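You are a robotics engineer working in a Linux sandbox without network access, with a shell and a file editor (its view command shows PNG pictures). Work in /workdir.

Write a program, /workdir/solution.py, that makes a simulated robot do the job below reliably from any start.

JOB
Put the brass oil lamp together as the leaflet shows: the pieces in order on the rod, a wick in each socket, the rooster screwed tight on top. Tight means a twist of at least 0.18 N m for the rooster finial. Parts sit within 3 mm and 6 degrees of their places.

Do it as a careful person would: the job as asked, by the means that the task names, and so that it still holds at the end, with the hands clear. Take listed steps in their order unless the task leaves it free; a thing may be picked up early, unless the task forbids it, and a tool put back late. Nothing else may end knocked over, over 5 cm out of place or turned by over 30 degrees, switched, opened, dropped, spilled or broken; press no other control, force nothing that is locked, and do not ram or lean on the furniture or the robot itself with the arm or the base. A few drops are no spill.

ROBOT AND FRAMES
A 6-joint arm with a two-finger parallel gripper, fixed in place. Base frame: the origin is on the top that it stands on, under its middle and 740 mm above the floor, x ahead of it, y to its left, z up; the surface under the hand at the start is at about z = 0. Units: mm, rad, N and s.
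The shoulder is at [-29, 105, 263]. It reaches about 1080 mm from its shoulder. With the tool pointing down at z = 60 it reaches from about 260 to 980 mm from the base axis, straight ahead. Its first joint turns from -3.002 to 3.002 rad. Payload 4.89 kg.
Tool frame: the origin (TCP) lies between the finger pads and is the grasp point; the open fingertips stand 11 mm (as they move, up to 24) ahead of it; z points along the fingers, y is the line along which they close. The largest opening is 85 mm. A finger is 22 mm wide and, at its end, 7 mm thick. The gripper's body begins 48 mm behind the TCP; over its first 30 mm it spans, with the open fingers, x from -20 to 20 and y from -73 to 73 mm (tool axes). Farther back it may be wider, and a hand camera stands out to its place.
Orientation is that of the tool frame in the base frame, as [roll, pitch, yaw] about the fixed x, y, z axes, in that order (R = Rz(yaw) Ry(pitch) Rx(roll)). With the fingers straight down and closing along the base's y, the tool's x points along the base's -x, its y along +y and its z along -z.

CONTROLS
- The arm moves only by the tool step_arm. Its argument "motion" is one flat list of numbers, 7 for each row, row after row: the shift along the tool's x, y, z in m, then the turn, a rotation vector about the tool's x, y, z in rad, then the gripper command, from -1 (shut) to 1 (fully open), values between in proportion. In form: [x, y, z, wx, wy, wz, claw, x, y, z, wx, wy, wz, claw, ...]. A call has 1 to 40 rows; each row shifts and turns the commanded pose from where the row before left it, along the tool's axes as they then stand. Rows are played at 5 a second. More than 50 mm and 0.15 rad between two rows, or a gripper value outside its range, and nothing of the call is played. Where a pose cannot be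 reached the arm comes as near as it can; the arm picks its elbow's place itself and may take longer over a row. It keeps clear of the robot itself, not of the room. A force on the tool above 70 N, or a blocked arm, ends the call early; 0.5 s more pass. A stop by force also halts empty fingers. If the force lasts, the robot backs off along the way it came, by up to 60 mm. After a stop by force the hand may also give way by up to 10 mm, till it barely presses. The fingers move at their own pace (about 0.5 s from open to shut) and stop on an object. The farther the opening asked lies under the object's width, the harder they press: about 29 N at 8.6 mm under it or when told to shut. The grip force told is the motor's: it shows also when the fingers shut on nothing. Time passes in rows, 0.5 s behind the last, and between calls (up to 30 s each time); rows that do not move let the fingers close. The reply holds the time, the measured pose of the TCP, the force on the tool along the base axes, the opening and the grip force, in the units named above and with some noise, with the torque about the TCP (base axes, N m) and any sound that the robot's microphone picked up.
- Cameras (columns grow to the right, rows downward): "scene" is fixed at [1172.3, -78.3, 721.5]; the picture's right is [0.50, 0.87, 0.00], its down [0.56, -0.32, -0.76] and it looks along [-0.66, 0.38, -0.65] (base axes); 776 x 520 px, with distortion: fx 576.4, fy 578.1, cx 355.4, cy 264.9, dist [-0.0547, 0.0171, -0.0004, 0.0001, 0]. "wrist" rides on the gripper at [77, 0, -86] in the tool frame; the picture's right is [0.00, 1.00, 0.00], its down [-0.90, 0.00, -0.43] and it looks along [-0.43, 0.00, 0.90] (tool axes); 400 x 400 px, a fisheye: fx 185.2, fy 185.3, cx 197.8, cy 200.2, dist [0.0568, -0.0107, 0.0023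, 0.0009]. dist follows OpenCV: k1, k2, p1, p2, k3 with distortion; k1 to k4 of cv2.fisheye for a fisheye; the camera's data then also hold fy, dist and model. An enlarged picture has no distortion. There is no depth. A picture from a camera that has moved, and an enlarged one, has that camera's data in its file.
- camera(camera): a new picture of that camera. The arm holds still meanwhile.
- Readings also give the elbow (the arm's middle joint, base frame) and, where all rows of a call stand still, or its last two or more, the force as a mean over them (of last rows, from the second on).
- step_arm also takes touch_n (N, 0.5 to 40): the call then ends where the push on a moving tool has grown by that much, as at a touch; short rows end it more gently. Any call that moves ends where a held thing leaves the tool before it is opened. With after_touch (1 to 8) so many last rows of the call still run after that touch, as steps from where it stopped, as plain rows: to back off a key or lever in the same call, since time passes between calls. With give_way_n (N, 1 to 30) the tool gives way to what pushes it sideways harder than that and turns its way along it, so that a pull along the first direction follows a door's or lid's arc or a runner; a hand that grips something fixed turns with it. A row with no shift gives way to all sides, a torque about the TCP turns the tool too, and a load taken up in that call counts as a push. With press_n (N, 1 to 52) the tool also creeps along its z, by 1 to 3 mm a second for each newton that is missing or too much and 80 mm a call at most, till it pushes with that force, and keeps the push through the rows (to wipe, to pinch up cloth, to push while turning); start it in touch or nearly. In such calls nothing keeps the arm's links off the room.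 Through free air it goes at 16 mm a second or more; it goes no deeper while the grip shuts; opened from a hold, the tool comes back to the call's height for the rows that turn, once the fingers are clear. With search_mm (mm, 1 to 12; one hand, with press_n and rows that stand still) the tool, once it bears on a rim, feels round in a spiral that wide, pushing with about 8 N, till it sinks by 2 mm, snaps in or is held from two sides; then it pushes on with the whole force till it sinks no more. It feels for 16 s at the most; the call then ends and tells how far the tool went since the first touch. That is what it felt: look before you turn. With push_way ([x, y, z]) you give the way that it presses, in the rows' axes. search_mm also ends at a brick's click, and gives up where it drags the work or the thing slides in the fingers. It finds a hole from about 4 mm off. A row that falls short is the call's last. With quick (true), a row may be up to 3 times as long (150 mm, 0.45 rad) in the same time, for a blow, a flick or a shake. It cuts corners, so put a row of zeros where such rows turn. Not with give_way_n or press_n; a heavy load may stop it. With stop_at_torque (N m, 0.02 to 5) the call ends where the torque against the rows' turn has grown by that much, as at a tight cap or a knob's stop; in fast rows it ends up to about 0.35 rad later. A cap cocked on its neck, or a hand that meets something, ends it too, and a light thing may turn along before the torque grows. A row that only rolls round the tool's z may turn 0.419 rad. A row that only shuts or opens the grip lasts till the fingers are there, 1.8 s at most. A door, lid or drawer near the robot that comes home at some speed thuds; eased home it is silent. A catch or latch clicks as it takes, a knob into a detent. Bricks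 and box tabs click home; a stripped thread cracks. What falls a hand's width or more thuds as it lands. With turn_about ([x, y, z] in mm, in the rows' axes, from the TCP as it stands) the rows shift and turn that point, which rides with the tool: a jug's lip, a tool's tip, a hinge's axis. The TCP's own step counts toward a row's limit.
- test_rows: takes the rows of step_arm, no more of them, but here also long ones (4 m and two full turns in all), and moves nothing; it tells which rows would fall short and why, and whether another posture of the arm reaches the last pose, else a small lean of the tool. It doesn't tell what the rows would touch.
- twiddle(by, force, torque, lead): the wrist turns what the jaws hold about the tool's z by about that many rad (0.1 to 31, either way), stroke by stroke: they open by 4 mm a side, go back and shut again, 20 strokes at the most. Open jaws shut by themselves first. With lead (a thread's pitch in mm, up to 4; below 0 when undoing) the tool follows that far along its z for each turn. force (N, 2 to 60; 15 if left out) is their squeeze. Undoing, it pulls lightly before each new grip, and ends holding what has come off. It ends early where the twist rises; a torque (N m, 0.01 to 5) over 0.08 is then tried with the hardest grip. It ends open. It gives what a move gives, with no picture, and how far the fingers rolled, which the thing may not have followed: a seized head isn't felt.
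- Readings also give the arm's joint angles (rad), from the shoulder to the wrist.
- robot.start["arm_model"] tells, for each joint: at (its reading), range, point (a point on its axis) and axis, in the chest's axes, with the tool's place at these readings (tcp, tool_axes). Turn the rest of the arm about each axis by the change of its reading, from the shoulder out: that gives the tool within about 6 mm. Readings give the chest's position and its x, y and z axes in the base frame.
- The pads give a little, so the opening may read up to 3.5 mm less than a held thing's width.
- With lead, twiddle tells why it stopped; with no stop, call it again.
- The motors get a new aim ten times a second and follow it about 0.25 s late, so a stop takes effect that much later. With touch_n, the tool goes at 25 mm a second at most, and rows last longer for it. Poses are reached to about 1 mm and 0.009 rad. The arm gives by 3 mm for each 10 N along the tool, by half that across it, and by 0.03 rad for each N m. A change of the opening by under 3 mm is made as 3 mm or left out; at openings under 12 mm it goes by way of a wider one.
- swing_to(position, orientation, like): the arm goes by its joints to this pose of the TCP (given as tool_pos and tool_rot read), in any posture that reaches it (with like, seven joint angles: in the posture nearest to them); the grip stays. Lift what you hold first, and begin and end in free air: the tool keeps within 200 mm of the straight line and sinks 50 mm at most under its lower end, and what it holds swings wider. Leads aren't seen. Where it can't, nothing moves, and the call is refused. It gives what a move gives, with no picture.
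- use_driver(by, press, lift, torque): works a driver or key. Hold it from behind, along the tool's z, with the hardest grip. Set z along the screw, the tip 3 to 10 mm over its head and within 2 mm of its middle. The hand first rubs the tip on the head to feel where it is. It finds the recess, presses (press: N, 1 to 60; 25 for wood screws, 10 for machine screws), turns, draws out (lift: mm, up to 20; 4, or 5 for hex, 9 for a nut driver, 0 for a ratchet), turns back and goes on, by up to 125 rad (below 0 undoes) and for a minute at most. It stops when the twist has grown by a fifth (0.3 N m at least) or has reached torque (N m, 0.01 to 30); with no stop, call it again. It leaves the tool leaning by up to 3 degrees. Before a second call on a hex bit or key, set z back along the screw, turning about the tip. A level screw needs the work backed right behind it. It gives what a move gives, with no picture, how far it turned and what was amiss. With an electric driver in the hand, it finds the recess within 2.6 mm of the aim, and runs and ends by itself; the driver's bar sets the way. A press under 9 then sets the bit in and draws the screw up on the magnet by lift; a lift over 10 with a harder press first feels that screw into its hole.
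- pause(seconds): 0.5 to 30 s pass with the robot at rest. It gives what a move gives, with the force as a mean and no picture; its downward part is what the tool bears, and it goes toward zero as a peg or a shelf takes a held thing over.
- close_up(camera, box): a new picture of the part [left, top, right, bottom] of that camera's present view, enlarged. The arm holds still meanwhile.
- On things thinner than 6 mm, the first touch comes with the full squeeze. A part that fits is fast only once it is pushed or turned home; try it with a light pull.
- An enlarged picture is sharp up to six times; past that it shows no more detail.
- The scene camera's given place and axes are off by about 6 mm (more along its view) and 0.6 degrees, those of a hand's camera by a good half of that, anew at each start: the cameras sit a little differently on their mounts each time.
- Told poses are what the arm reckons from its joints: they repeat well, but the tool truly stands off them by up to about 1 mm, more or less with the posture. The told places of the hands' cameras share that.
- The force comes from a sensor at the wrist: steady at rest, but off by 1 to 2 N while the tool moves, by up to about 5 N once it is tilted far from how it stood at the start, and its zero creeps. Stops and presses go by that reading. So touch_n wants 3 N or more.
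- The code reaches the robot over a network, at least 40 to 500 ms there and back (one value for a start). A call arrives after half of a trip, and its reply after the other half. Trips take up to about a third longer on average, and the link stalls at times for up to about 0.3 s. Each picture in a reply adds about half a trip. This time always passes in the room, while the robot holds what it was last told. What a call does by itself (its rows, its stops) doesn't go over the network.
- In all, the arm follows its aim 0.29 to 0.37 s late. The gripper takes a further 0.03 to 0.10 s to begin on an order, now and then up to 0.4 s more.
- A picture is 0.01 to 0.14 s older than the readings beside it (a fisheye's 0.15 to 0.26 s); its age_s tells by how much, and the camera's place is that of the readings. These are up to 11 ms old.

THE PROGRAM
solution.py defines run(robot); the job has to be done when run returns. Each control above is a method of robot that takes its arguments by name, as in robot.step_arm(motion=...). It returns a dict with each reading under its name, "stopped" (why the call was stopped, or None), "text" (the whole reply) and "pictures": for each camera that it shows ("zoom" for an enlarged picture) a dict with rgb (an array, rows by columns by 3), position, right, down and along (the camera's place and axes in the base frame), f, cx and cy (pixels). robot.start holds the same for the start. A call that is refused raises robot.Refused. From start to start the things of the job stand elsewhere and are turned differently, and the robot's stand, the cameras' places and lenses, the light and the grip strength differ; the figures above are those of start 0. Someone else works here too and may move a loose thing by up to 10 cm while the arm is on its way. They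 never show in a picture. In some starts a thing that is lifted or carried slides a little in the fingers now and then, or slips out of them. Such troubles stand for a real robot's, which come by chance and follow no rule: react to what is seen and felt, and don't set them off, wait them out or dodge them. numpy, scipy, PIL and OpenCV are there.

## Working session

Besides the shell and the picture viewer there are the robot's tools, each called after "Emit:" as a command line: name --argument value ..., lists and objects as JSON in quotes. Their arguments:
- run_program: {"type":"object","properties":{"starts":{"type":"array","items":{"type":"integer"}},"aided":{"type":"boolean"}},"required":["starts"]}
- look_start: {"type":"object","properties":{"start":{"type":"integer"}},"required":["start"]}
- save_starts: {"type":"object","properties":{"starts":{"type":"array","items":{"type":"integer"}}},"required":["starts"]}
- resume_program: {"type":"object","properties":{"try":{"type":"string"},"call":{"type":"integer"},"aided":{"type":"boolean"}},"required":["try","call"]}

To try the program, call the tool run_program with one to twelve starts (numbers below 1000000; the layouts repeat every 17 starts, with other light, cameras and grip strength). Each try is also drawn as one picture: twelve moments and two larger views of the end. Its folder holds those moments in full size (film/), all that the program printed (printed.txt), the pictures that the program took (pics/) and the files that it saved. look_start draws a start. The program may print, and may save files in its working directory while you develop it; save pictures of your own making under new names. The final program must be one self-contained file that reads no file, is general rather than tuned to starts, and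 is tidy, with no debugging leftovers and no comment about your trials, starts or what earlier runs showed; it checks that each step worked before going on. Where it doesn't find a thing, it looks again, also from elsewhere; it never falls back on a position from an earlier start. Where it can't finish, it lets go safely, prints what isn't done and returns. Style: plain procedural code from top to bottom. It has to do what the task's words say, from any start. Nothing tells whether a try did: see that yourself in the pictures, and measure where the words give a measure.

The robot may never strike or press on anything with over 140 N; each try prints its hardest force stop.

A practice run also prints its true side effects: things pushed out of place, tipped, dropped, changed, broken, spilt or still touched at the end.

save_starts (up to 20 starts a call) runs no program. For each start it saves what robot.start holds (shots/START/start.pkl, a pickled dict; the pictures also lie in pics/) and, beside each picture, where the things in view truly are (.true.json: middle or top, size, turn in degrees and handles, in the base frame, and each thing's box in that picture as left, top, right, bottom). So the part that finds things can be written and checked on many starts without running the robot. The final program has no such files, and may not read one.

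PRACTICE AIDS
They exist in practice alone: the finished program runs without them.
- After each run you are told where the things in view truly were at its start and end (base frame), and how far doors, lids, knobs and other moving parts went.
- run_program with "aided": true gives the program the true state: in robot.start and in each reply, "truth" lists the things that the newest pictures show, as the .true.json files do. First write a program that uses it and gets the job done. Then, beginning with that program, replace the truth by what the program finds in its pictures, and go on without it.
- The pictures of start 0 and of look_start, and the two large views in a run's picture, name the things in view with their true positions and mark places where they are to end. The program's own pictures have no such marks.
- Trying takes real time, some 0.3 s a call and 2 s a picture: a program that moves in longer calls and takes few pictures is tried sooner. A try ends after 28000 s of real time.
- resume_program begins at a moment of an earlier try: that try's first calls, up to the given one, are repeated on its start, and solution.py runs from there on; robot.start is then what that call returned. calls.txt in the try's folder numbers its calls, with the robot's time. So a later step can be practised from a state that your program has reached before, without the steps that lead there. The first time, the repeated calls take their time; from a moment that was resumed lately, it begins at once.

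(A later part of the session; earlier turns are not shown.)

Emit:
resume_program --try "015_start16" --call 468

```text
start 16: the program ran to its end; ended at 934 s after 18 calls; force stops 0; side effects: lamp rooster is still touched; picture: runs/016_start16/film.png
truly, at the start (base frame, mm): oil lamp foot middle [230.0, 580.0, 119.0], turned 46.0 degrees; tall baluster middle [367.0, 461.0, 24.0], turned -143.0 degrees; flat lamp collar middle [467.0, 452.0, 7.0], turned -169.0 degrees; large oil dish middle [16.0, 379.0, 14.0], turned 25.0 degrees; ball bead middle [301.0, 342.0, 13.0], turned -28.0 degrees; waisted baluster middle [112.0, 527.0, 16.0], turned -75.0 degrees; small oil dish middle [255.0, 922.0, 12.0], turned 140.0 degrees; cone bead middle [178.0, 301.0, 10.0], turned 31.0 degrees; lamp wick middle [60.0, 599.0, 18.0], turned 139.0 degrees; lamp wick middle [42.0, 660.0, 18.0], turned 46.0 degrees; lamp wick middle [212.0, 463.0, 18.0], turned 33.0 degrees; lamp wick middle [329.0, 618.0, 18.0], turned -159.0 degrees; lamp wick middle [541.0, 739.0, 18.0], turned -142.0 degrees; rooster finial middle [363.0, 766.0, 10.0], turned 176.0 degrees; lamp leaflet middle [-258.0, 496.0, 133.0], turned 39.0 degrees
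truly, at the end (base frame, mm): oil lamp foot middle [230.0, 580.0, 119.0], turned 46.0 degrees; tall baluster middle [230.0, 580.0, 64.0], turned -101.0 degrees; large oil dish middle [235.0, 577.0, 115.0], turned 62.0 degrees; ball bead middle [230.0, 579.0, 141.0], turned -87.0 degrees; waisted baluster middle [230.0, 579.0, 170.0], turned -64.0 degrees; small oil dish middle [234.0, 579.0, 198.0], turned 81.0 degrees; cone bead middle [230.0, 580.0, 219.0], turned -50.0 degrees; lamp wick middle [268.0, 560.0, 123.0], turned -138.0 degrees; lamp wick middle [211.0, 618.0, 123.0], turned -118.0 degrees; lamp wick middle [222.0, 537.0, 123.0], turned 34.0 degrees; lamp wick middle [187.0, 574.0, 123.0], turned 18.0 degrees; lamp wick middle [261.0, 609.0, 123.0], turned 21.0 degrees; rooster finial middle [231.0, 579.0, 268.0], turned 122.0 degrees; wick rack middle [233.0, 757.0, 7.0], turned 45.0 degrees
[-1.   -0.19  0.37  0.    0.01] [230.61 580.43 242.18]
touch [230.57 579.72 235.68] [ 0.  -0.9  0.1]
0 True [230.1 579.4 282.2] [-0.64 -4.86  3.2 ] [-0.13, 0.02, 0.06] .1]
joints allow a turn about the tool's z of: [3.84, -2.094]
chest position: [0.1, 0.0, 263.0]
chest axes: [[1.0, 0.0, 0.0], [0.0, 1.0, 0.0001], [0.0, -0.0001, 1.0]]
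1 True [229.3 579.5 282.1] [-3.48 -5.19  3.05] [-0.1, 0.0, 0.04] .9]
joints allow a turn about the tool's z of: [2.443, -3.491]
chest position: [0.1, 0.0, 263.0]
chest axes: [[1.0, 0.0, 0.0], [0.0, 1.0, 0.0001], [0.0, -0.0001, 1.0]]
2 True [229.6 580.4 281.8] [-3.38 -1.68  2.51] [0.1, -0.02, 0.04] .9]
joints allow a turn about the tool's z of: [0.873, -5.061]
chest position: [0.1, 0.0, 263.0]
chest axes: [[1.0, 0.0, 0.0], [0.0, 1.0, 0.0001], [0.0, -0.0001, 1.0]]
pull [229.6 580.4 281.8] [-3.43 -0.99 -1.61]
```

```bash
cd /workdir && wc -l src/*.py exp/*.py && cat src/a_head.py src/b_geom.py src/c_shapes.py
```

```text
   45 src/a_head.py
   98 src/b_geom.py
  106 src/c_shapes.py
   87 src/d_cam.py
  123 src/e_fit.py
  195 src/f_move.py
  204 src/g_look.py
  249 src/h_pick.py
  229 src/i_build.py
   14 src/z_run.py
   43 exp/dev.py
   46 exp/gather.py
   14 exp/r1.py
   19 exp/r2.py
   25 exp/r3.py
    9 exp/rec.py
    7 exp/sv.py
 1513 total
"""Assemble the brass oil lamp: pieces on the rod, wicks in the sockets, rooster screwed on top.

Lengths are in mm and angles in rad.  A pose of the hand is [x, y, z, azimuth, tilt]: the fingers
close along a level line, the hand camera lies toward the azimuth, and a positive tilt leans the
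hand that way.  A shape is a list of convex point sets in the frame of its thing.
"""
from types import SimpleNamespace

import cv2
import numpy as np
from scipy.spatial.transform import Rotation

UP = np.array([0.0, 0.0, 1.0])
FIFTH = 2 * np.pi / 5

# The arm and its stand.
BASE_AXIS = np.array([60.0, 0.0])
SHOULDER_HEIGHT, UPPER_ARM, FOREARM, SIDE_OFFSET, WRIST_LINK, HAND_LENGTH = 263, 425, 392, 134, 100, 242
JOINT_LOW = np.array([-2.9, -1.55, 0.22, -1.0, 0.35, -2.98])
JOINT_HIGH = np.array([2.9, 1.85, 2.78, 4.2, 2.79, 2.98])
STAND = [(x, y, 55, 105) for x in (-95, 10, 115) for y in (-185, -115, -45, 25, 95)]
STAND += [(60, 0, 80, 330), (-85, -175, 45, 1500)]
FULL_OPENING = 85.0
SHUT = 0.0
TOUCH = 5.0                                  # N of push that end a careful move
HOVER = 12.0                                 # gap between a held piece and the rod's tip while looking
RISES = (120, 70, 35, 16, 0)                 # heights over a grip by which the hand comes down
BACK_OFF = 45.0                              # way that the opened fingers draw back along their length
LEAN, MOST_TURN = 0.73, 1.74                 # tilt of the hand that takes a lying thing, and its largest turn
AZIMUTHS = np.arange(36) * 2 * np.pi / 36

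# The map of the wall and the leaflet: half its width, and its cells.
MAP_SPAN, MAP_CELL = 1400, 10

job = SimpleNamespace()


class Trouble(Exception):
    """A step did not work; the text says what was seen or felt."""


class Dropped(Trouble):
    """What the fingers held has left them."""


# ---------------------------------------------------------------- geometry

def wrap(angle, period=2 * np.pi):
    return (angle + period / 2) % period - period / 2


def heading(azimuth):
    return np.stack([np.cos(azimuth), np.sin(azimuth), 0.0 * azimuth], -1)


def azimuth_of(vector):
    return np.arctan2(vector[..., 1], vector[..., 0])


def turned(rotation_vector):
    return Rotation.from_rotvec(rotation_vector).as_matrix()


def tool_axes(pose):
    """The tool's axes, as columns, for one pose or many."""
    level, tilt = heading(pose[..., 3]), pose[..., 4:5]
    x = level * np.cos(tilt) - UP * np.sin(tilt)
    z = -level * np.sin(tilt) - UP * np.cos(tilt)
    return np.stack([x, np.cross(z, x), z], -1)


def shifted(pose, shift):
    return np.r_[pose[:3] + shift, pose[3:]]


def fingertip_reach(opening):
    """How far the fingertips stand ahead of the TCP."""
    return np.sqrt(57.0 ** 2 - (opening / 2 - 6.4) ** 2) - 33.0


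def pad_corner(opening, side=1):
    """The middle between the pads' front corners on the camera's side (1) or the other (-1)."""
    return np.array([10.5 * side, 0.0, fingertip_reach(opening) - 0.5])


def pose_with(tool_point, place, azimuth, tilt):
    """The pose that brings a point of the tool frame to a place."""
    pose = np.r_[place, azimuth, tilt]
    return shifted(pose, -tool_axes(pose) @ tool_point)


def solve_arm(poses):
    """Joint angles for the poses, and each link's ends, radius and number of covering balls."""
    axes = tool_axes(poses)
    x, z = axes[:, :, 0], axes[:, :, 2]
    wrist = poses[:, :3] - HAND_LENGTH * z
    out = wrist[:, :2] - BASE_AXIS
    q1 = azimuth_of(out) - np.arcsin(np.minimum(SIDE_OFFSET / np.linalg.norm(out, axis=1), 1))
    ahead = heading(q1)
    side = np.cross(UP, ahead)
    link = np.cross(z, side)
    link /= np.linalg.norm(link, axis=1)[:, None]
    base = np.r_[BASE_AXIS, SHOULDER_HEIGHT]
    knuckle = wrist - WRIST_LINK * link
    far, high = ((knuckle - base) * ahead).sum(1), knuckle[:, 2] - SHOULDER_HEIGHT
    bend = (far ** 2 + high ** 2 - UPPER_ARM ** 2 - FOREARM ** 2) / (2 * UPPER_ARM * FOREARM)
    q3 = np.arccos(np.clip(bend, -1, 1))
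    q2 = np.arctan2(far, high) - np.arctan2(FOREARM * np.sin(q3), UPPER_ARM + FOREARM * np.cos(q3))
    q4 = q2 + q3 + np.arctan2(link[:, 2], (link * ahead).sum(1))
    q5 = np.arccos((z * side).sum(1))
    q6 = np.arctan2(-(x * np.cross(z, link)).sum(1), -(x * link).sum(1))
    elbow = base + UPPER_ARM * (ahead * np.sin(q2)[:, None] + UP * np.cos(q2)[:, None])
    links = [(elbow, knuckle - SIDE_OFFSET * side, 50, 11), (knuckle - 150 * side, knuckle, 48, 5),
             (knuckle - 20 * link, wrist, 48, 4), (wrist - 20 * z, wrist + 95 * z, 46, 4),
             ((base + elbow) / 2 + SIDE_OFFSET * side, elbow + SIDE_OFFSET * side, 62, 5)]
    return np.stack([q1, q2, q3, q4, q5, q6], 1), links


def hand_balls(opening):
    """Balls [x, y, z, radius] in the tool frame that cover the hand; the first 16 are the fingers."""
    half, tip = opening / 2, fingertip_reach(opening)
    balls = [(x, s * (half + 7), tip - back, 7.5) for s in (-1, 1) for x in (-5, 5) for back in (6, 16, 27, 38)]
    for share in np.linspace(0, 1, 4):
        y = (half + 17) * (1 - share) + (44 + half / 3) * share
        balls += [(0, s * y, (tip - 48) * (1 - share) - 78 * share, 19) for s in (-1, 1)]
    balls += [(0, y, -70, 25) for y in (-20, 20)] + [(0, 0, -118, 45)]
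    balls += [(-40, y, z, 18) for y in (-8, 8) for z in (-96, -112)] + [(81, 0, -97, 21), (54, 0, -115, 14)]
    return np.array(balls, float)


def robot_balls(poses, opening, load):
    """Middles and radii of balls that cover hand, load and arm, and the joint angles."""
    joints, links = solve_arm(poses)
    hand = np.vstack([hand_balls(opening), load])
    middles = [poses[:, None, :3] + np.einsum('nij,mj->nmi', tool_axes(poses), hand[:, :3])]
    radii = [hand[:, 3]]
    for first, last, radius, count in links:
        share = np.linspace(0, 1, count)[None, :, None]
        middles.append(first[:, None] * (1 - share) + last[:, None] * share)
        radii.append(np.full(count, radius))
    return np.hstack(middles), np.concatenate(radii), joints


# ---------------------------------------------------------------- the lamp's parts

def ring(radius, height, count=48):
    return radius * heading(np.arange(count) * 2 * np.pi / count) + height * UP


def lathe(*profiles):
    """One convex part for each list of (radius, height)."""
    return [np.vstack([ring(*point) for point in profile]) for profile in profiles]


def five_times(points):
    return [points @ turned(k * FIFTH * UP).T for k in range(5)]


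def make_kind(name, solid, lines=(), period=0.0, grip=None, tilts=(0.66, 0.75), leans=(), lying_grip=None):
    """A kind of thing: its shape, the lines on its top, and the turn after which it looks the same (0 if round).

    grip is the width that the fingers take when it stands, and the height of the pads' low corners.
    tilts are those of the hand then; a strong tilt lets the rod pass beside the hand.
    leans are the angles of its axis from the upright at which it can lie.
    lying_grip is the width that they take then, and the corners' place along its axis and under it.
    """
    points = np.vstack(solid)
    rests = [turned([-lean, 0, 0]) @ turned(flip * UP) for lean in (0, *leans)
             for flip in ([0, np.pi] if lean and period else [0])]
    return SimpleNamespace(name=name, solid=solid, lines=list(lines), period=period, rests=rests, grip=grip,
                           tilts=tilts, lying_grip=lying_grip, points=points, height=points[:, 2].max())


def bead(name, profiles, **handling):
    top = profiles[-1][-1]
    return make_kind(name, lathe(*profiles), [ring(*top), ring(BORE, top[1])], **handling)


def dish(name, bowl, spout, height, sockets=()):
    spout = np.array(spout, float)
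    solid = lathe(bowl, [(13, 3), (13, height - 1), (12, height)]) + five_times(np.vstack([spout, spout * [1, -1, 1]]))
    return make_kind(name, solid, [ring(12.1, height), ring(BORE, height), *sockets], FIFTH, grip=(26, 8))


def rooster_solid():
    plates = [[(-4, 16), (-4, 25), (2.5, 25), (3.6, 16)],
              [(-4, 24.7), (-13.2, 28.7), (-18, 37.9), (-1.2, 42.4), (5.9, 43.5), (14.5, 37.4), (10.6, 29.3), (2.5, 25)],
              [(-18, 37.9), (-18.1, 51.5), (-7.7, 47.8), (-1.2, 42.4)],
              [(-18.1, 51.5), (-20.7, 62.8), (-15.7, 65.9), (-11.1, 63.6), (-7.7, 47.8)],
              [(-18.1, 52.5), (-25.5, 55.8), (-20, 58.6)],
              [(5.9, 43.5), (9.2, 54.5), (16.2, 60.2), (23.8, 58.7), (27.4, 51.6), (21.2, 34.7), (14.5, 37.4)]]
    body = [np.array([(x, y, z) for x, z in plate for y in (-4.9, 4.9)]) for plate in plates]
    return lathe([(12.1, 0), (13, 1.7), (13, 12.4), (7.3, 16.8)]) + body


def pad_lines(opening):
    """The edges of the finger pads that the hand camera sees, in the tool frame."""
    half, tip, lines = opening / 2, fingertip_reach(opening), []
    for side in (-1, 1):
        face = [(12.05, side * (half + y), tip - z) for y, z in ((1.57, 4.3), (6.6, 4.3), (6.6, 38.4), (1.57, 38.4))]
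        edge = [(x, side * half, tip - z) for x, z in ((9.76, 1.06), (-9.76, 1.06), (-9.76, 35))]
        lines += [np.array(face), np.array(edge[:2]), np.array(edge[1:])]
    return lines


BORE, ROD_RADIUS, ROD_TOP = 4.5, 4.0, 239.0
SOCKET, SOCKET_TOP = np.array([42.7, 0.0, 3.0]), 13.0
FOOT = make_kind('lamp foot', lathe([(66, 0), (66, 5), (58.2, 12), (43.6, 19.4)], [(41, 21), (25.6, 27.2)],
                                    [(25.6, 27.2), (16, 35)], [(19.2, 36.6), (19.2, 40)]))
TALL_BALUSTER = bead('tall baluster', [[(17, 0), (17, 3.6), (13, 7.2)], [(13, 8.7), (21, 19.7), (11.6, 36)],
                                       [(11.6, 36), (11.5, 48)]],
                     grip=(23, 38.5), leans=(1.37, 1.9), lying_grip=(42, 23, 12))
COLLAR = bead('flat collar', [[(19.6, 0), (23, 2.2), (23, 10.8), (19.3, 13)]],
              grip=(46, 3.7), leans=(1.57,), lying_grip=(46, 17, 14))
BALL = bead('ball bead', [[(11.2, 0), (16.1, 6), (17.1, 13), (16.1, 20), (11, 26)]],
            grip=(34, 5), leans=(1.57,), lying_grip=(34, 19, 13))
WAISTED_BALUSTER = bead('waisted baluster', [[(16, 0), (16, 3.7), (9.6, 8.5)], [(9.6, 8.5), (9.6, 23)],
                                             [(9.6, 23), (16, 28.3), (16, 32)]],
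                        grip=(32, 3.7), leans=(1.57,), lying_grip=(32, 31, 10))
CONE = bead('cone bead', [[(18, 0), (18.1, 7.9), (9.5, 20)]],
            grip=(36, 3.7), leans=(1.57, 2.19, 3.14), lying_grip=(36, 14, 13))
LARGE_DISH = dish('large dish', [(50, 0), (64.7, 16.7), (63, 17.4)],
                  [(75.4, 0.9, 16.7), (73.7, 5.1, 16.8), (63.3, 15.2, 16.8), (49.8, 3.6, 0)], 27,
                  five_times(ring(8.6, SOCKET_TOP, 24) + SOCKET * [1, 1, 0]))
SMALL_DISH = dish('small dish', [(30.2, 0), (41.3, 11.9), (39.8, 12.4)],
                  [(48, 0.6, 11.9), (47, 3.3, 12), (40.6, 9.8, 12), (30, 2.3, 0)], 23)
WICK = make_kind('wick', lathe([(4.9, 0), (6, 1.4), (6, 21.1), (3.5, 24.1)]), [ring(3.5, 24.1)],
                 grip=(12, 13.5), tilts=(0.35, 0.5, 0.66), leans=(1.57,), lying_grip=(12, 18, 4))
ROOSTER = make_kind('rooster', rooster_solid(), period=2 * np.pi,
                    grip=(10, 24), tilts=(0.0,), leans=(1.73,), lying_grip=(26, 19.5, 7.7))
PIECES = [TALL_BALUSTER, COLLAR, LARGE_DISH, BALL, WAISTED_BALUSTER, SMALL_DISH, CONE]
KINDS = [*PIECES, WICK, ROOSTER]


def placed(parts, place, axes):
    return [place + part @ axes.T for part in parts]


def make_thing(kind, place, axes, worth=1.0):
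    """A thing where it was seen, how surely, and upright cylinders [x, y, radius, top] that cover it."""
    parts = placed(kind.solid, place, axes)
    cylinders = []
    for part in parts:
        middle, radius = cv2.minEnclosingCircle(part[:, :2].astype(np.float32))
        cylinders.append((*middle, radius, part[:, 2].max() + (11 if kind is WICK else 0)))
    return SimpleNamespace(kind=kind, place=place, axes=axes, parts=parts, cylinders=cylinders,
                           middle=np.vstack(parts).mean(0), worth=worth)
```

```bash
cd /workdir && cat src/d_cam.py src/e_fit.py src/f_move.py
```

```text
# ---------------------------------------------------------------- cameras

def camera_axes(pic):
    return np.column_stack([pic['right'], pic['down'], pic['along']])


def project(pic, points):
    """Pixels of points of the base frame."""
    local = (points - pic['position']) @ camera_axes(pic)
    flat = local[..., :2] / np.maximum(local[..., 2:], 1.0)
    if 'dist' in pic:
        k, r = pic['dist'], np.linalg.norm(flat, axis=-1, keepdims=True) + 1e-9
        if pic['model'] == 'fisheye':
            t = np.arctan(r)
            flat = flat * t * (1 + k[0] * t ** 2 + k[1] * t ** 4 + k[2] * t ** 6 + k[3] * t ** 8) / r
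        else:
            r = np.minimum(r, 1.2)
            flat = flat * (1 + k[0] * r ** 2 + k[1] * r ** 4)
    return flat * [pic['f'], pic.get('fy', pic['f'])] + [pic['cx'], pic['cy']]


def on_plane(pic, pixels, height):
    """Where the rays through pixels of a scene picture or a close-up meet a level plane."""
    flat = (pixels - np.array([pic['cx'], pic['cy']])) / [pic['f'], pic.get('fy', pic['f'])]
    if 'dist' in pic:
        square = (flat ** 2).sum(-1, keepdims=True)
        flat = flat / (1 + pic['dist'][0] * square + pic['dist'][1] * square ** 2)
    ray = flat[..., :1] * pic['right'] + flat[..., 1:] * pic['down'] + pic['along']
    return pic['position'] + ray * (height - pic['position'][2]) / np.minimum(ray[..., 2:], -0.02)


def pixels_per_mm(pic, point):
    return pic['f'] / max((point - pic['position']) @ pic['along'], 40)


def in_picture(pic, pixels, border=0):
    size = np.array(pic['rgb'].shape[1::-1])
    return ((pixels >= border) & (pixels <= size - 1 - border)).all(-1)


def hues(rgb):
    """Red and blue against green, on a log scale: these do not change with the brightness."""
    level = np.log(np.maximum(rgb, 0) + 8)
    return level[..., 0] - level[..., 1], level[..., 2] - level[..., 1]


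def disc(radius):
    return cv2.getStructuringElement(cv2.MORPH_ELLIPSE, (2 * int(radius) + 1,) * 2)


def prepared(pic):
    """The picture with masks of what is brass, bare table, pale wall or leaflet, and the rack's wood."""
    rgb = pic['rgb'].astype(np.float32)
    soft = cv2.GaussianBlur(rgb, (0, 0), 1.0)
    red, blue = hues(soft)
    brass = (blue < -0.38) & (blue + 1.2 * red < -0.05)
    return dict(pic, smooth=cv2.GaussianBlur(rgb, (0, 0), 0.6), brass=brass, bare=(red < -0.06) & ~brass,
                pale=(abs(red - 0.04) < 0.11) & (abs(blue + 0.04) < 0.14) & (soft.sum(2) > 180),
                wood=(red > 0.3) & (blue < -0.2) & ~brass)


def wrist_lens():
    """The hand camera's data where the hand is now."""
    axes = job.axes @ job.wrist_axes
    return dict(position=job.place + job.axes @ job.wrist_place, right=axes[:, 0], down=axes[:, 1], along=axes[:, 2])


def close_up(camera, points, spare=0.0):
    """An enlarged picture that takes in the points, with some mm to spare around them."""
    lens = dict(job.wrist, **wrist_lens()) if camera == 'wrist' else job.scene
    size = np.array(lens['rgb'].shape[1::-1])
    pixels = project(lens, points)
    low, high = pixels.min(0), pixels.max(0)
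    rim = spare * lens['f'] / np.linalg.norm(points.mean(0) - lens['position'])
    half = size * np.clip((((high - low) / 2 + rim) / size).max(), 1 / 12, 0.25)
    middle = np.clip((low + high) / 2, half, size - half)
    box = [int(round(v)) for v in (*(middle - half), *(middle + half))]
    pic = job.robot.close_up(camera=camera, box=box)['pictures']['zoom']
    if camera == 'wrist':
        job.axes = Rotation.from_matrix(camera_axes(pic) @ job.told_axes.T).as_matrix()
        job.place = pic['position'] - job.axes @ job.told_place
        pic.update(wrist_lens())
    else:
        pic['position'] = lens['position']
    return dict(prepared(pic), camera=camera)


# ---------------------------------------------------------------- fitting shapes to pictures

def silhouette(pic, parts):
    mask = np.zeros(pic['rgb'].shape[:2], np.uint8)
    for part in parts:
        pixels = np.clip(project(pic, part), -4000, 4000)
        cv2.fillConvexPoly(mask, cv2.convexHull(np.round(pixels * 16).astype(np.int32)), 1, shift=4)
    return mask


def sample(image, pixels):
    """The image's values at a table of pixels."""
    return cv2.remap(image, pixels.astype(np.float32), None, cv2.INTER_LINEAR, borderMode=cv2.BORDER_REPLICATE)


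def trace(pic, loop):
    """Evenly spaced points on a closed line, and its normals in the picture."""
    pixels = project(pic, loop)
    edges = np.roll(pixels, -1, 0) - pixels
    lengths = np.linalg.norm(edges, axis=1) + 1e-9
    ends = np.cumsum(lengths)
    spots = np.arange(ends[-1] % 3 / 2, ends[-1], max(3, ends[-1] / 400))
    k = np.searchsorted(ends, spots)
    rest = ((ends[k] - spots) / lengths[k])[:, None]
    return loop[k] * rest + np.roll(loop, -1, 0)[k] * (1 - rest), edges[k, ::-1] * [1, -1] / lengths[k, None]


def outline(pic, parts):
    """Points on the outline of the parts as the picture sees them, and its outward normals."""
    hulls = [part[cv2.convexHull(project(pic, part).astype(np.float32), returnPoints=False)[:, 0]] for part in parts]
    points, normals = (np.vstack(column) for column in zip(*(trace(pic, hull) for hull in hulls)))
    free = sample(silhouette(pic, parts), (project(pic, points) + 1.6 * normals)[None])[0] == 0
    return points[free], normals[free]


def find_edges(image, pixels, normals, reach, brass):
    """How far along each normal the best edge lies, and how clear it is, from 0 to 1."""
    steps = np.arange(-reach - 2, reach + 2.1, 0.5)
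    along = normals[:, ::-1] * [1, -1]
    lines = pixels[:, None] + steps[None, :, None] * normals[:, None]
    colours = sum(sample(image, lines + side * along[:, None]) for side in (-1, 0, 1)) / 3
    change = np.linalg.norm(colours[:, 5:-3] - colours[:, 3:-5], axis=2)
    contrast = change / (change + 0.06 * colours[:, 4:-4].sum(2) + 3)
    score = contrast * np.exp(-0.4 * (steps[4:-4] / reach) ** 2)
    if brass:
        warmth = np.minimum(np.subtract(*hues(colours)), 0.55)
        score *= 0.2 + 0.8 * np.clip((warmth[:, :-8] - warmth[:, 8:]) / 0.27, 0, 1)
    peak = (change[:, 1:-1] >= change[:, 2:]) & (change[:, 1:-1] >= change[:, :-2])
    score = score[:, 1:-1] * peak
    rows, best = np.arange(len(pixels)), score.argmax(1)
    before, at, after = (change[rows, best + k] for k in range(3))
    between = 0.25 * (before - after) / np.minimum(before - 2 * at + after, -1e-6)
    return steps[5:-5][best] + np.clip(between, -0.25, 0.25), np.clip(score[rows, best] / 0.3, 0, 1)


def visible_edges(pic, kind, place, axes):
    """The edges of a thing that the picture can show: points, normals, and whether brass ends there."""
    edges = [(*outline(pic, placed(kind.solid, place, axes)), True)] if kind.solid else []
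    eye = axes.T @ (pic['position'] - place)
    lines = [line for line in kind.lines if not kind.solid or eye[2] - line[0, 2] > 0.1 * np.linalg.norm(eye)]
    edges += [(*trace(pic, line), False) for line in placed(lines, place, axes)]
    inside = [in_picture(pic, project(pic, points), 3) for points, _, _ in edges]
    return [(points[k], normals[k], brass) for (points, normals, brass), k in zip(edges, inside) if k.any()]


def freedom_of(shifts=(), turns=()):
    return np.array([np.r_[shift, 0, 0, 0] for shift in shifts] + [np.r_[0, 0, 0, turn] for turn in turns])


def fit(pic, kind, place, axes, freedom, slack=3.0):
    """Move a shape onto the edges in a picture, which lie up to slack mm off at first.

    Each row of freedom is a shift and a turn in the base frame by which the thing may well be off.
    Gives the place, the axes, and the share of the shape's edges that then lie on a clear edge.
    """
    image = pic['smooth']
    start_place, start_axes, amounts, share = place, axes, np.zeros(len(freedom)), 0.0
    for reach in np.round(np.geomspace(max(slack * pixels_per_mm(pic, place), 3), 1.6, 6)):
        slopes, offsets, weights = [], [], []
        for points, normals, brass in visible_edges(pic, kind, place, axes):
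            pixels = project(pic, points)
            offset, weight = find_edges(image, pixels, normals, reach, brass)
            moves = freedom[:, None, :3] + np.cross(freedom[:, None, 3:], points - place)
            slopes.append(((project(pic, points + 0.01 * moves) - pixels) * normals).sum(2).T / 0.01)
            offsets.append(offset)
            weights.append(weight)
        if not slopes:
            return place, axes, 0.0
        slope, offset, weight = np.vstack(slopes), np.concatenate(offsets), np.concatenate(weights)
        step = np.zeros(len(freedom))
        for scale in (reach, reach / 2, reach / 4, reach / 4):
            trust = 0.3 * weight / (1 + ((offset - slope @ step) / max(scale, 1)) ** 2) ** 2
            normal = slope.T @ (slope * trust[:, None]) + np.eye(len(freedom))
            step = np.linalg.solve(normal, slope.T @ (trust * offset) - amounts)
        amounts += step
        change = amounts @ freedom
        place, axes = start_place + change[:3], turned(change[3:]) @ start_axes
        share = np.mean((np.abs(offset - slope @ step) < 1.0) * np.clip(2 * weight - 0.2, 0, 1))
    return place, axes, share


def match(pic, evidence, kind, place, axes, span):
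    """Slide a shape's silhouette by up to span over evidence that is 1 on brass and -1 off it.

    Gives how well it then agrees, in square mm and as a share of its size, and its place.
    """
    parts = placed(kind.solid, place, axes)
    points = np.vstack(parts)
    middle, pixels = points.mean(0), project(pic, points)
    scale = pixels_per_mm(pic, middle)
    rim, pad = int(3 * scale) + 1, int(span * scale) + 1
    corner = np.floor(pixels.min(0)) - rim
    size = np.minimum(np.ceil(pixels.max(0) - corner) + rim, 1200).astype(int)
    canvas = dict(pic, cx=pic['cx'] - corner[0], cy=pic['cy'] - corner[1], rgb=np.empty((size[1], size[0], 0)))
    inside = silhouette(canvas, parts).astype(np.float32)
    template = 1.6 * inside - 0.6 * cv2.dilate(inside, disc(rim))
    shift = np.array([[1, 0, pad - corner[0]], [0, 1, pad - corner[1]]])
    window = cv2.warpAffine(evidence, shift, tuple(size + 2 * pad), flags=cv2.INTER_NEAREST)
    _, best, _, spot = cv2.minMaxLoc(cv2.matchTemplate(window, template, cv2.TM_CCORR))
    moved = on_plane(pic, project(pic, middle) + spot - pad, middle[2]) - middle
    return best / scale ** 2, best / np.abs(template).sum(), place + moved


# ---------------------------------------------------------------- planning

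def obstacles(ignore=None):
    """Upright cylinders [x, y, radius, top] round all that stands in the hand's way."""
    cylinders = STAND + job.rack
    for thing in job.things:
        if thing is not ignore:
            cylinders = cylinders + thing.cylinders
            if thing.kind is job.lamp_kind:
                cylinders.append((*thing.place[:2], ROD_RADIUS + 1, ROD_TOP + 1))
    return cylinders


def load_balls():
    """Balls in the tool frame that cover what the hand holds."""
    if job.held is None:
        return np.empty((0, 4))
    points = np.vstack(job.held.parts)
    points = points[np.unique(np.round(points / 18), axis=0, return_index=True)[1]]
    return np.column_stack([points, np.full(len(points), 4.0)])


def gaps(poses, opening, cylinders):
    """For each pose, the gaps of the robot's balls to things, wall and table; very negative out of reach."""
    middles, radii, joints = robot_balls(poses, opening, load_balls())
    to_things = np.full(middles.shape[:2], 500.0)
    for x, y, radius, top in cylinders:
        across, over = np.hypot(middles[..., 0] - x, middles[..., 1] - y) - radius, middles[..., 2] - top
        gap = np.where((across > 0) & (over > 0), np.hypot(across, over), np.maximum(across, over))
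        to_things = np.minimum(to_things, gap)
    to_table = (middles[..., 2] - radii)[:, 16:len(hand_balls(opening))] + 8
    reached = ((joints > JOINT_LOW) & (joints < JOINT_HIGH)).all(1)
    return np.where(reached[:, None], np.hstack([to_things - radii, wall_gap(middles) - radii, to_table]), -500.0)


def wall_gap(points):
    cell = np.clip((points[..., :2] + MAP_SPAN) / MAP_CELL, 0, len(job.wall_gap) - 1).astype(int)
    return job.wall_gap[cell[..., 0], cell[..., 1]]


def merits(options, opening, cylinders):
    """For each list of poses, the room that it leaves, less a little for an awkward turn or a strong tilt."""
    options = np.array(options)
    drawn_back = options[:, -1].copy()
    drawn_back[:, :3] -= BACK_OFF * tool_axes(drawn_back)[:, :, 2]
    options = np.hstack([options, drawn_back[:, None]])
    room = gaps(options.reshape(-1, 5), opening, cylinders).min(1).reshape(options.shape[:2]).min(1)
    awkward = np.abs(wrap(options[:, 0, 3] - azimuth_of(BASE_AXIS - options[:, 0, :2])))
    awkward += 15 * (np.abs(options[:, 0, 4]) - np.abs(options[:, 0, 4]).min())
    return np.where(room > 0, np.minimum(room, 20) + np.clip(room - 20, 0, 40) / 10 + 12 - awkward, room)


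def choose(options, opening, cylinders, purpose):
    """The best of several lists of poses."""
    merit = merits(options, opening, cylinders)
    if merit.max() < -1:
        raise Trouble(f'the hand has no room to {purpose}')
    return np.array(options[merit.argmax()])


def to_polar(pose):
    """Distance and bearing from the first joint's axis, height, the wrist's turn and the tilt."""
    out = pose[:2] - BASE_AXIS
    bearing, first_joint = azimuth_of(out), solve_arm(pose[None])[0][0, 0]
    turn = wrap(pose[3] - first_joint - np.pi) + wrap(first_joint - bearing)
    return np.array([np.linalg.norm(out), bearing, pose[2], turn, pose[4]])


def sweep(corners):
    """Closely spaced poses along a way given by polar corners."""
    points = [corners[0][None]]
    for a, b in zip(corners, corners[1:]):
        step = b - a
        length = np.linalg.norm([step[0], max(a[0], b[0]) * step[1], step[2]])
        count = int(np.ceil(max(length / 36, np.hypot(step[1] + step[3], step[4]) / 0.12) - 1e-6))
        points.append(np.linspace(a, b, 2 * count + 1)[1:])
    far, bearing, height, turn, tilt = np.vstack(points).T
    return np.column_stack([BASE_AXIS + far[:, None] * heading(bearing)[:, :2], height, bearing + np.pi + turn, tilt])


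def ways_between(first, last):
    """Lists of polar corners: up, across and down, straight or by a detour, the shortest first."""
    chance = np.random.default_rng(0)
    ways = []
    for height in (0, 90, 140, 200, 290, 350, 420):
        leave, arrive = first.copy(), last.copy()
        leave[2], arrive[2] = max(first[2], height), max(last[2], height)
        ways.append([first, leave, arrive, last])
        for detour in range(36):
            shares = np.sort(chance.choice([0, 0, 0.5, 1, 1], (1 + detour % 2, 5)), 0)
            vias = leave + (arrive - leave) * shares
            if detour > 8:
                vias[:, 0] = chance.choice([300, 380, 460, 560, 680, 800])
                vias[:, 1] += chance.normal(0, 0.15)
            ways.append([first, leave, *vias, arrive, last])
    return sorted(ways, key=lambda way: np.linalg.norm(np.diff(way, axis=0) * [1, 500, 1.3, 150, 150], axis=1).sum())


def find_way(start, goal, opening):
    """Poses along a short, low way that keeps clear of everything, or None."""
    cylinders = obstacles()
    start_gap, goal_gap = gaps(np.array([start, goal]), opening, cylinders)
    ways = ways_between(to_polar(start), to_polar(goal))
    for margin in (28, 14, 6):
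        for corners in ways:
            way = sweep(corners)
            from_start = np.linalg.norm(way[:, :2] - start[:2], axis=1, keepdims=True)
            to_goal = np.linalg.norm(way[:, :2] - goal[:2], axis=1, keepdims=True)
            wanted = np.minimum(margin, np.minimum(start_gap + 0.1 * from_start, goal_gap + 0.1 * to_goal) - 3)
            if all((gaps(way[k::4], opening, cylinders) >= wanted[k::4]).all() for k in range(min(4, len(way)))):
                return way[2::2] if len(way) > 1 else way
    return None


# ---------------------------------------------------------------- moving

def note(reply):
    job.reply = reply
    job.place = np.array(reply['tool_pos'], float)
    job.axes = Rotation.from_euler('xyz', reply['tool_rot']).as_matrix()
    job.width = reply['gripper_width']
    job.force = np.array(reply.get('mean force', reply['contact_force']), float)


def here():
    """The pose that the hand is in."""
    azimuth = azimuth_of(job.axes[:, 1]) + np.pi / 2
    return np.r_[job.place, azimuth, np.arctan2(-job.axes[:, 2] @ heading(azimuth), -job.axes[2, 2])]


def play(poses, opening=None, rest=2, **stops):
    """Run the hand through the poses, a row each.  Tells whether it got to the last one."""
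    job.opening = job.opening if opening is None else opening
    grip = 2 * job.opening / FULL_OPENING - 1
    poses = np.vstack([poses, np.tile(poses[-1], (rest, 1))])
    for first in range(0, len(poses), 40):
        rows = []
        for pose in poses[first:first + 40]:
            axes = tool_axes(pose)
            rows += [*(job.aim_axes.T @ (pose[:3] - job.aim_place) / 1000),
                     *Rotation.from_matrix(job.aim_axes.T @ axes).as_rotvec(), grip]
            job.aim_place, job.aim_axes = pose[:3], axes
        note(job.robot.step_arm(motion=[float(v) for v in rows], **stops))
        error = Rotation.from_matrix(job.axes.T @ job.aim_axes).magnitude()
        astray = np.linalg.norm(job.place - job.aim_place) > 9 or error > 0.06
        if job.reply['stopped'] or astray:
            on_line = "row's line" in (job.reply['stopped'] or '') and error < 0.02
            job.aim_place, job.aim_axes = job.place, job.aim_axes if on_line else job.axes
        if job.held and job.width < job.held_width - 5:
            name, job.held = job.held.kind.name, None
            job.may_lie.add(name)
            raise Dropped(f'the {name} has slipped out of the fingers')
        if job.reply['stopped'] or astray:
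            return False
    return True


def grip(opening):
    """Move the fingers while the arm holds still."""
    job.opening = min(opening, FULL_OPENING)
    note(job.robot.step_arm(motion=2 * ([0.0] * 6 + [float(2 * job.opening / FULL_OPENING - 1)])))


def line(start, goal, step=36.0):
    change = np.r_[goal[:3] - start[:3], wrap(goal[3] - start[3]), goal[4] - start[4]]
    count = int(max(np.linalg.norm(change[:3]) / step, np.linalg.norm(change[3:]) / 0.12)) + 1
    return np.linspace(start, start + change, count + 1)[1:]


def slide(goal, opening=None, step=36.0, **stops):
    return play(line(here(), goal, step), opening, **stops)


def travel(goal, opening=None):
    """Go to a pose by a way that keeps clear."""
    width = max(job.width, job.opening if opening is None else opening)
    way = find_way(here(), goal, width)
    if way is None:
        raise Trouble('there is no free way for the arm')
    if not play(way, opening):
        raise Trouble(f"the arm did not get where it was sent ({job.reply['stopped']})")


def settle(goal, point, way_in, opening=None, **stops):
    """Come to a pose from a shift away, in stages that take out the arm's error at a point of the tool."""
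    bias = np.zeros(5)
    for share in (1.0, 0.45, 0.15, 0.0):
        stage = shifted(goal, share * way_in)
        if not slide(stage + bias, opening, **stops):
            return None
        bias[4] += stage[4] - here()[4]
        bias[:3] += stage[:3] + tool_axes(stage) @ point - job.place - job.axes @ point
    return bias
```

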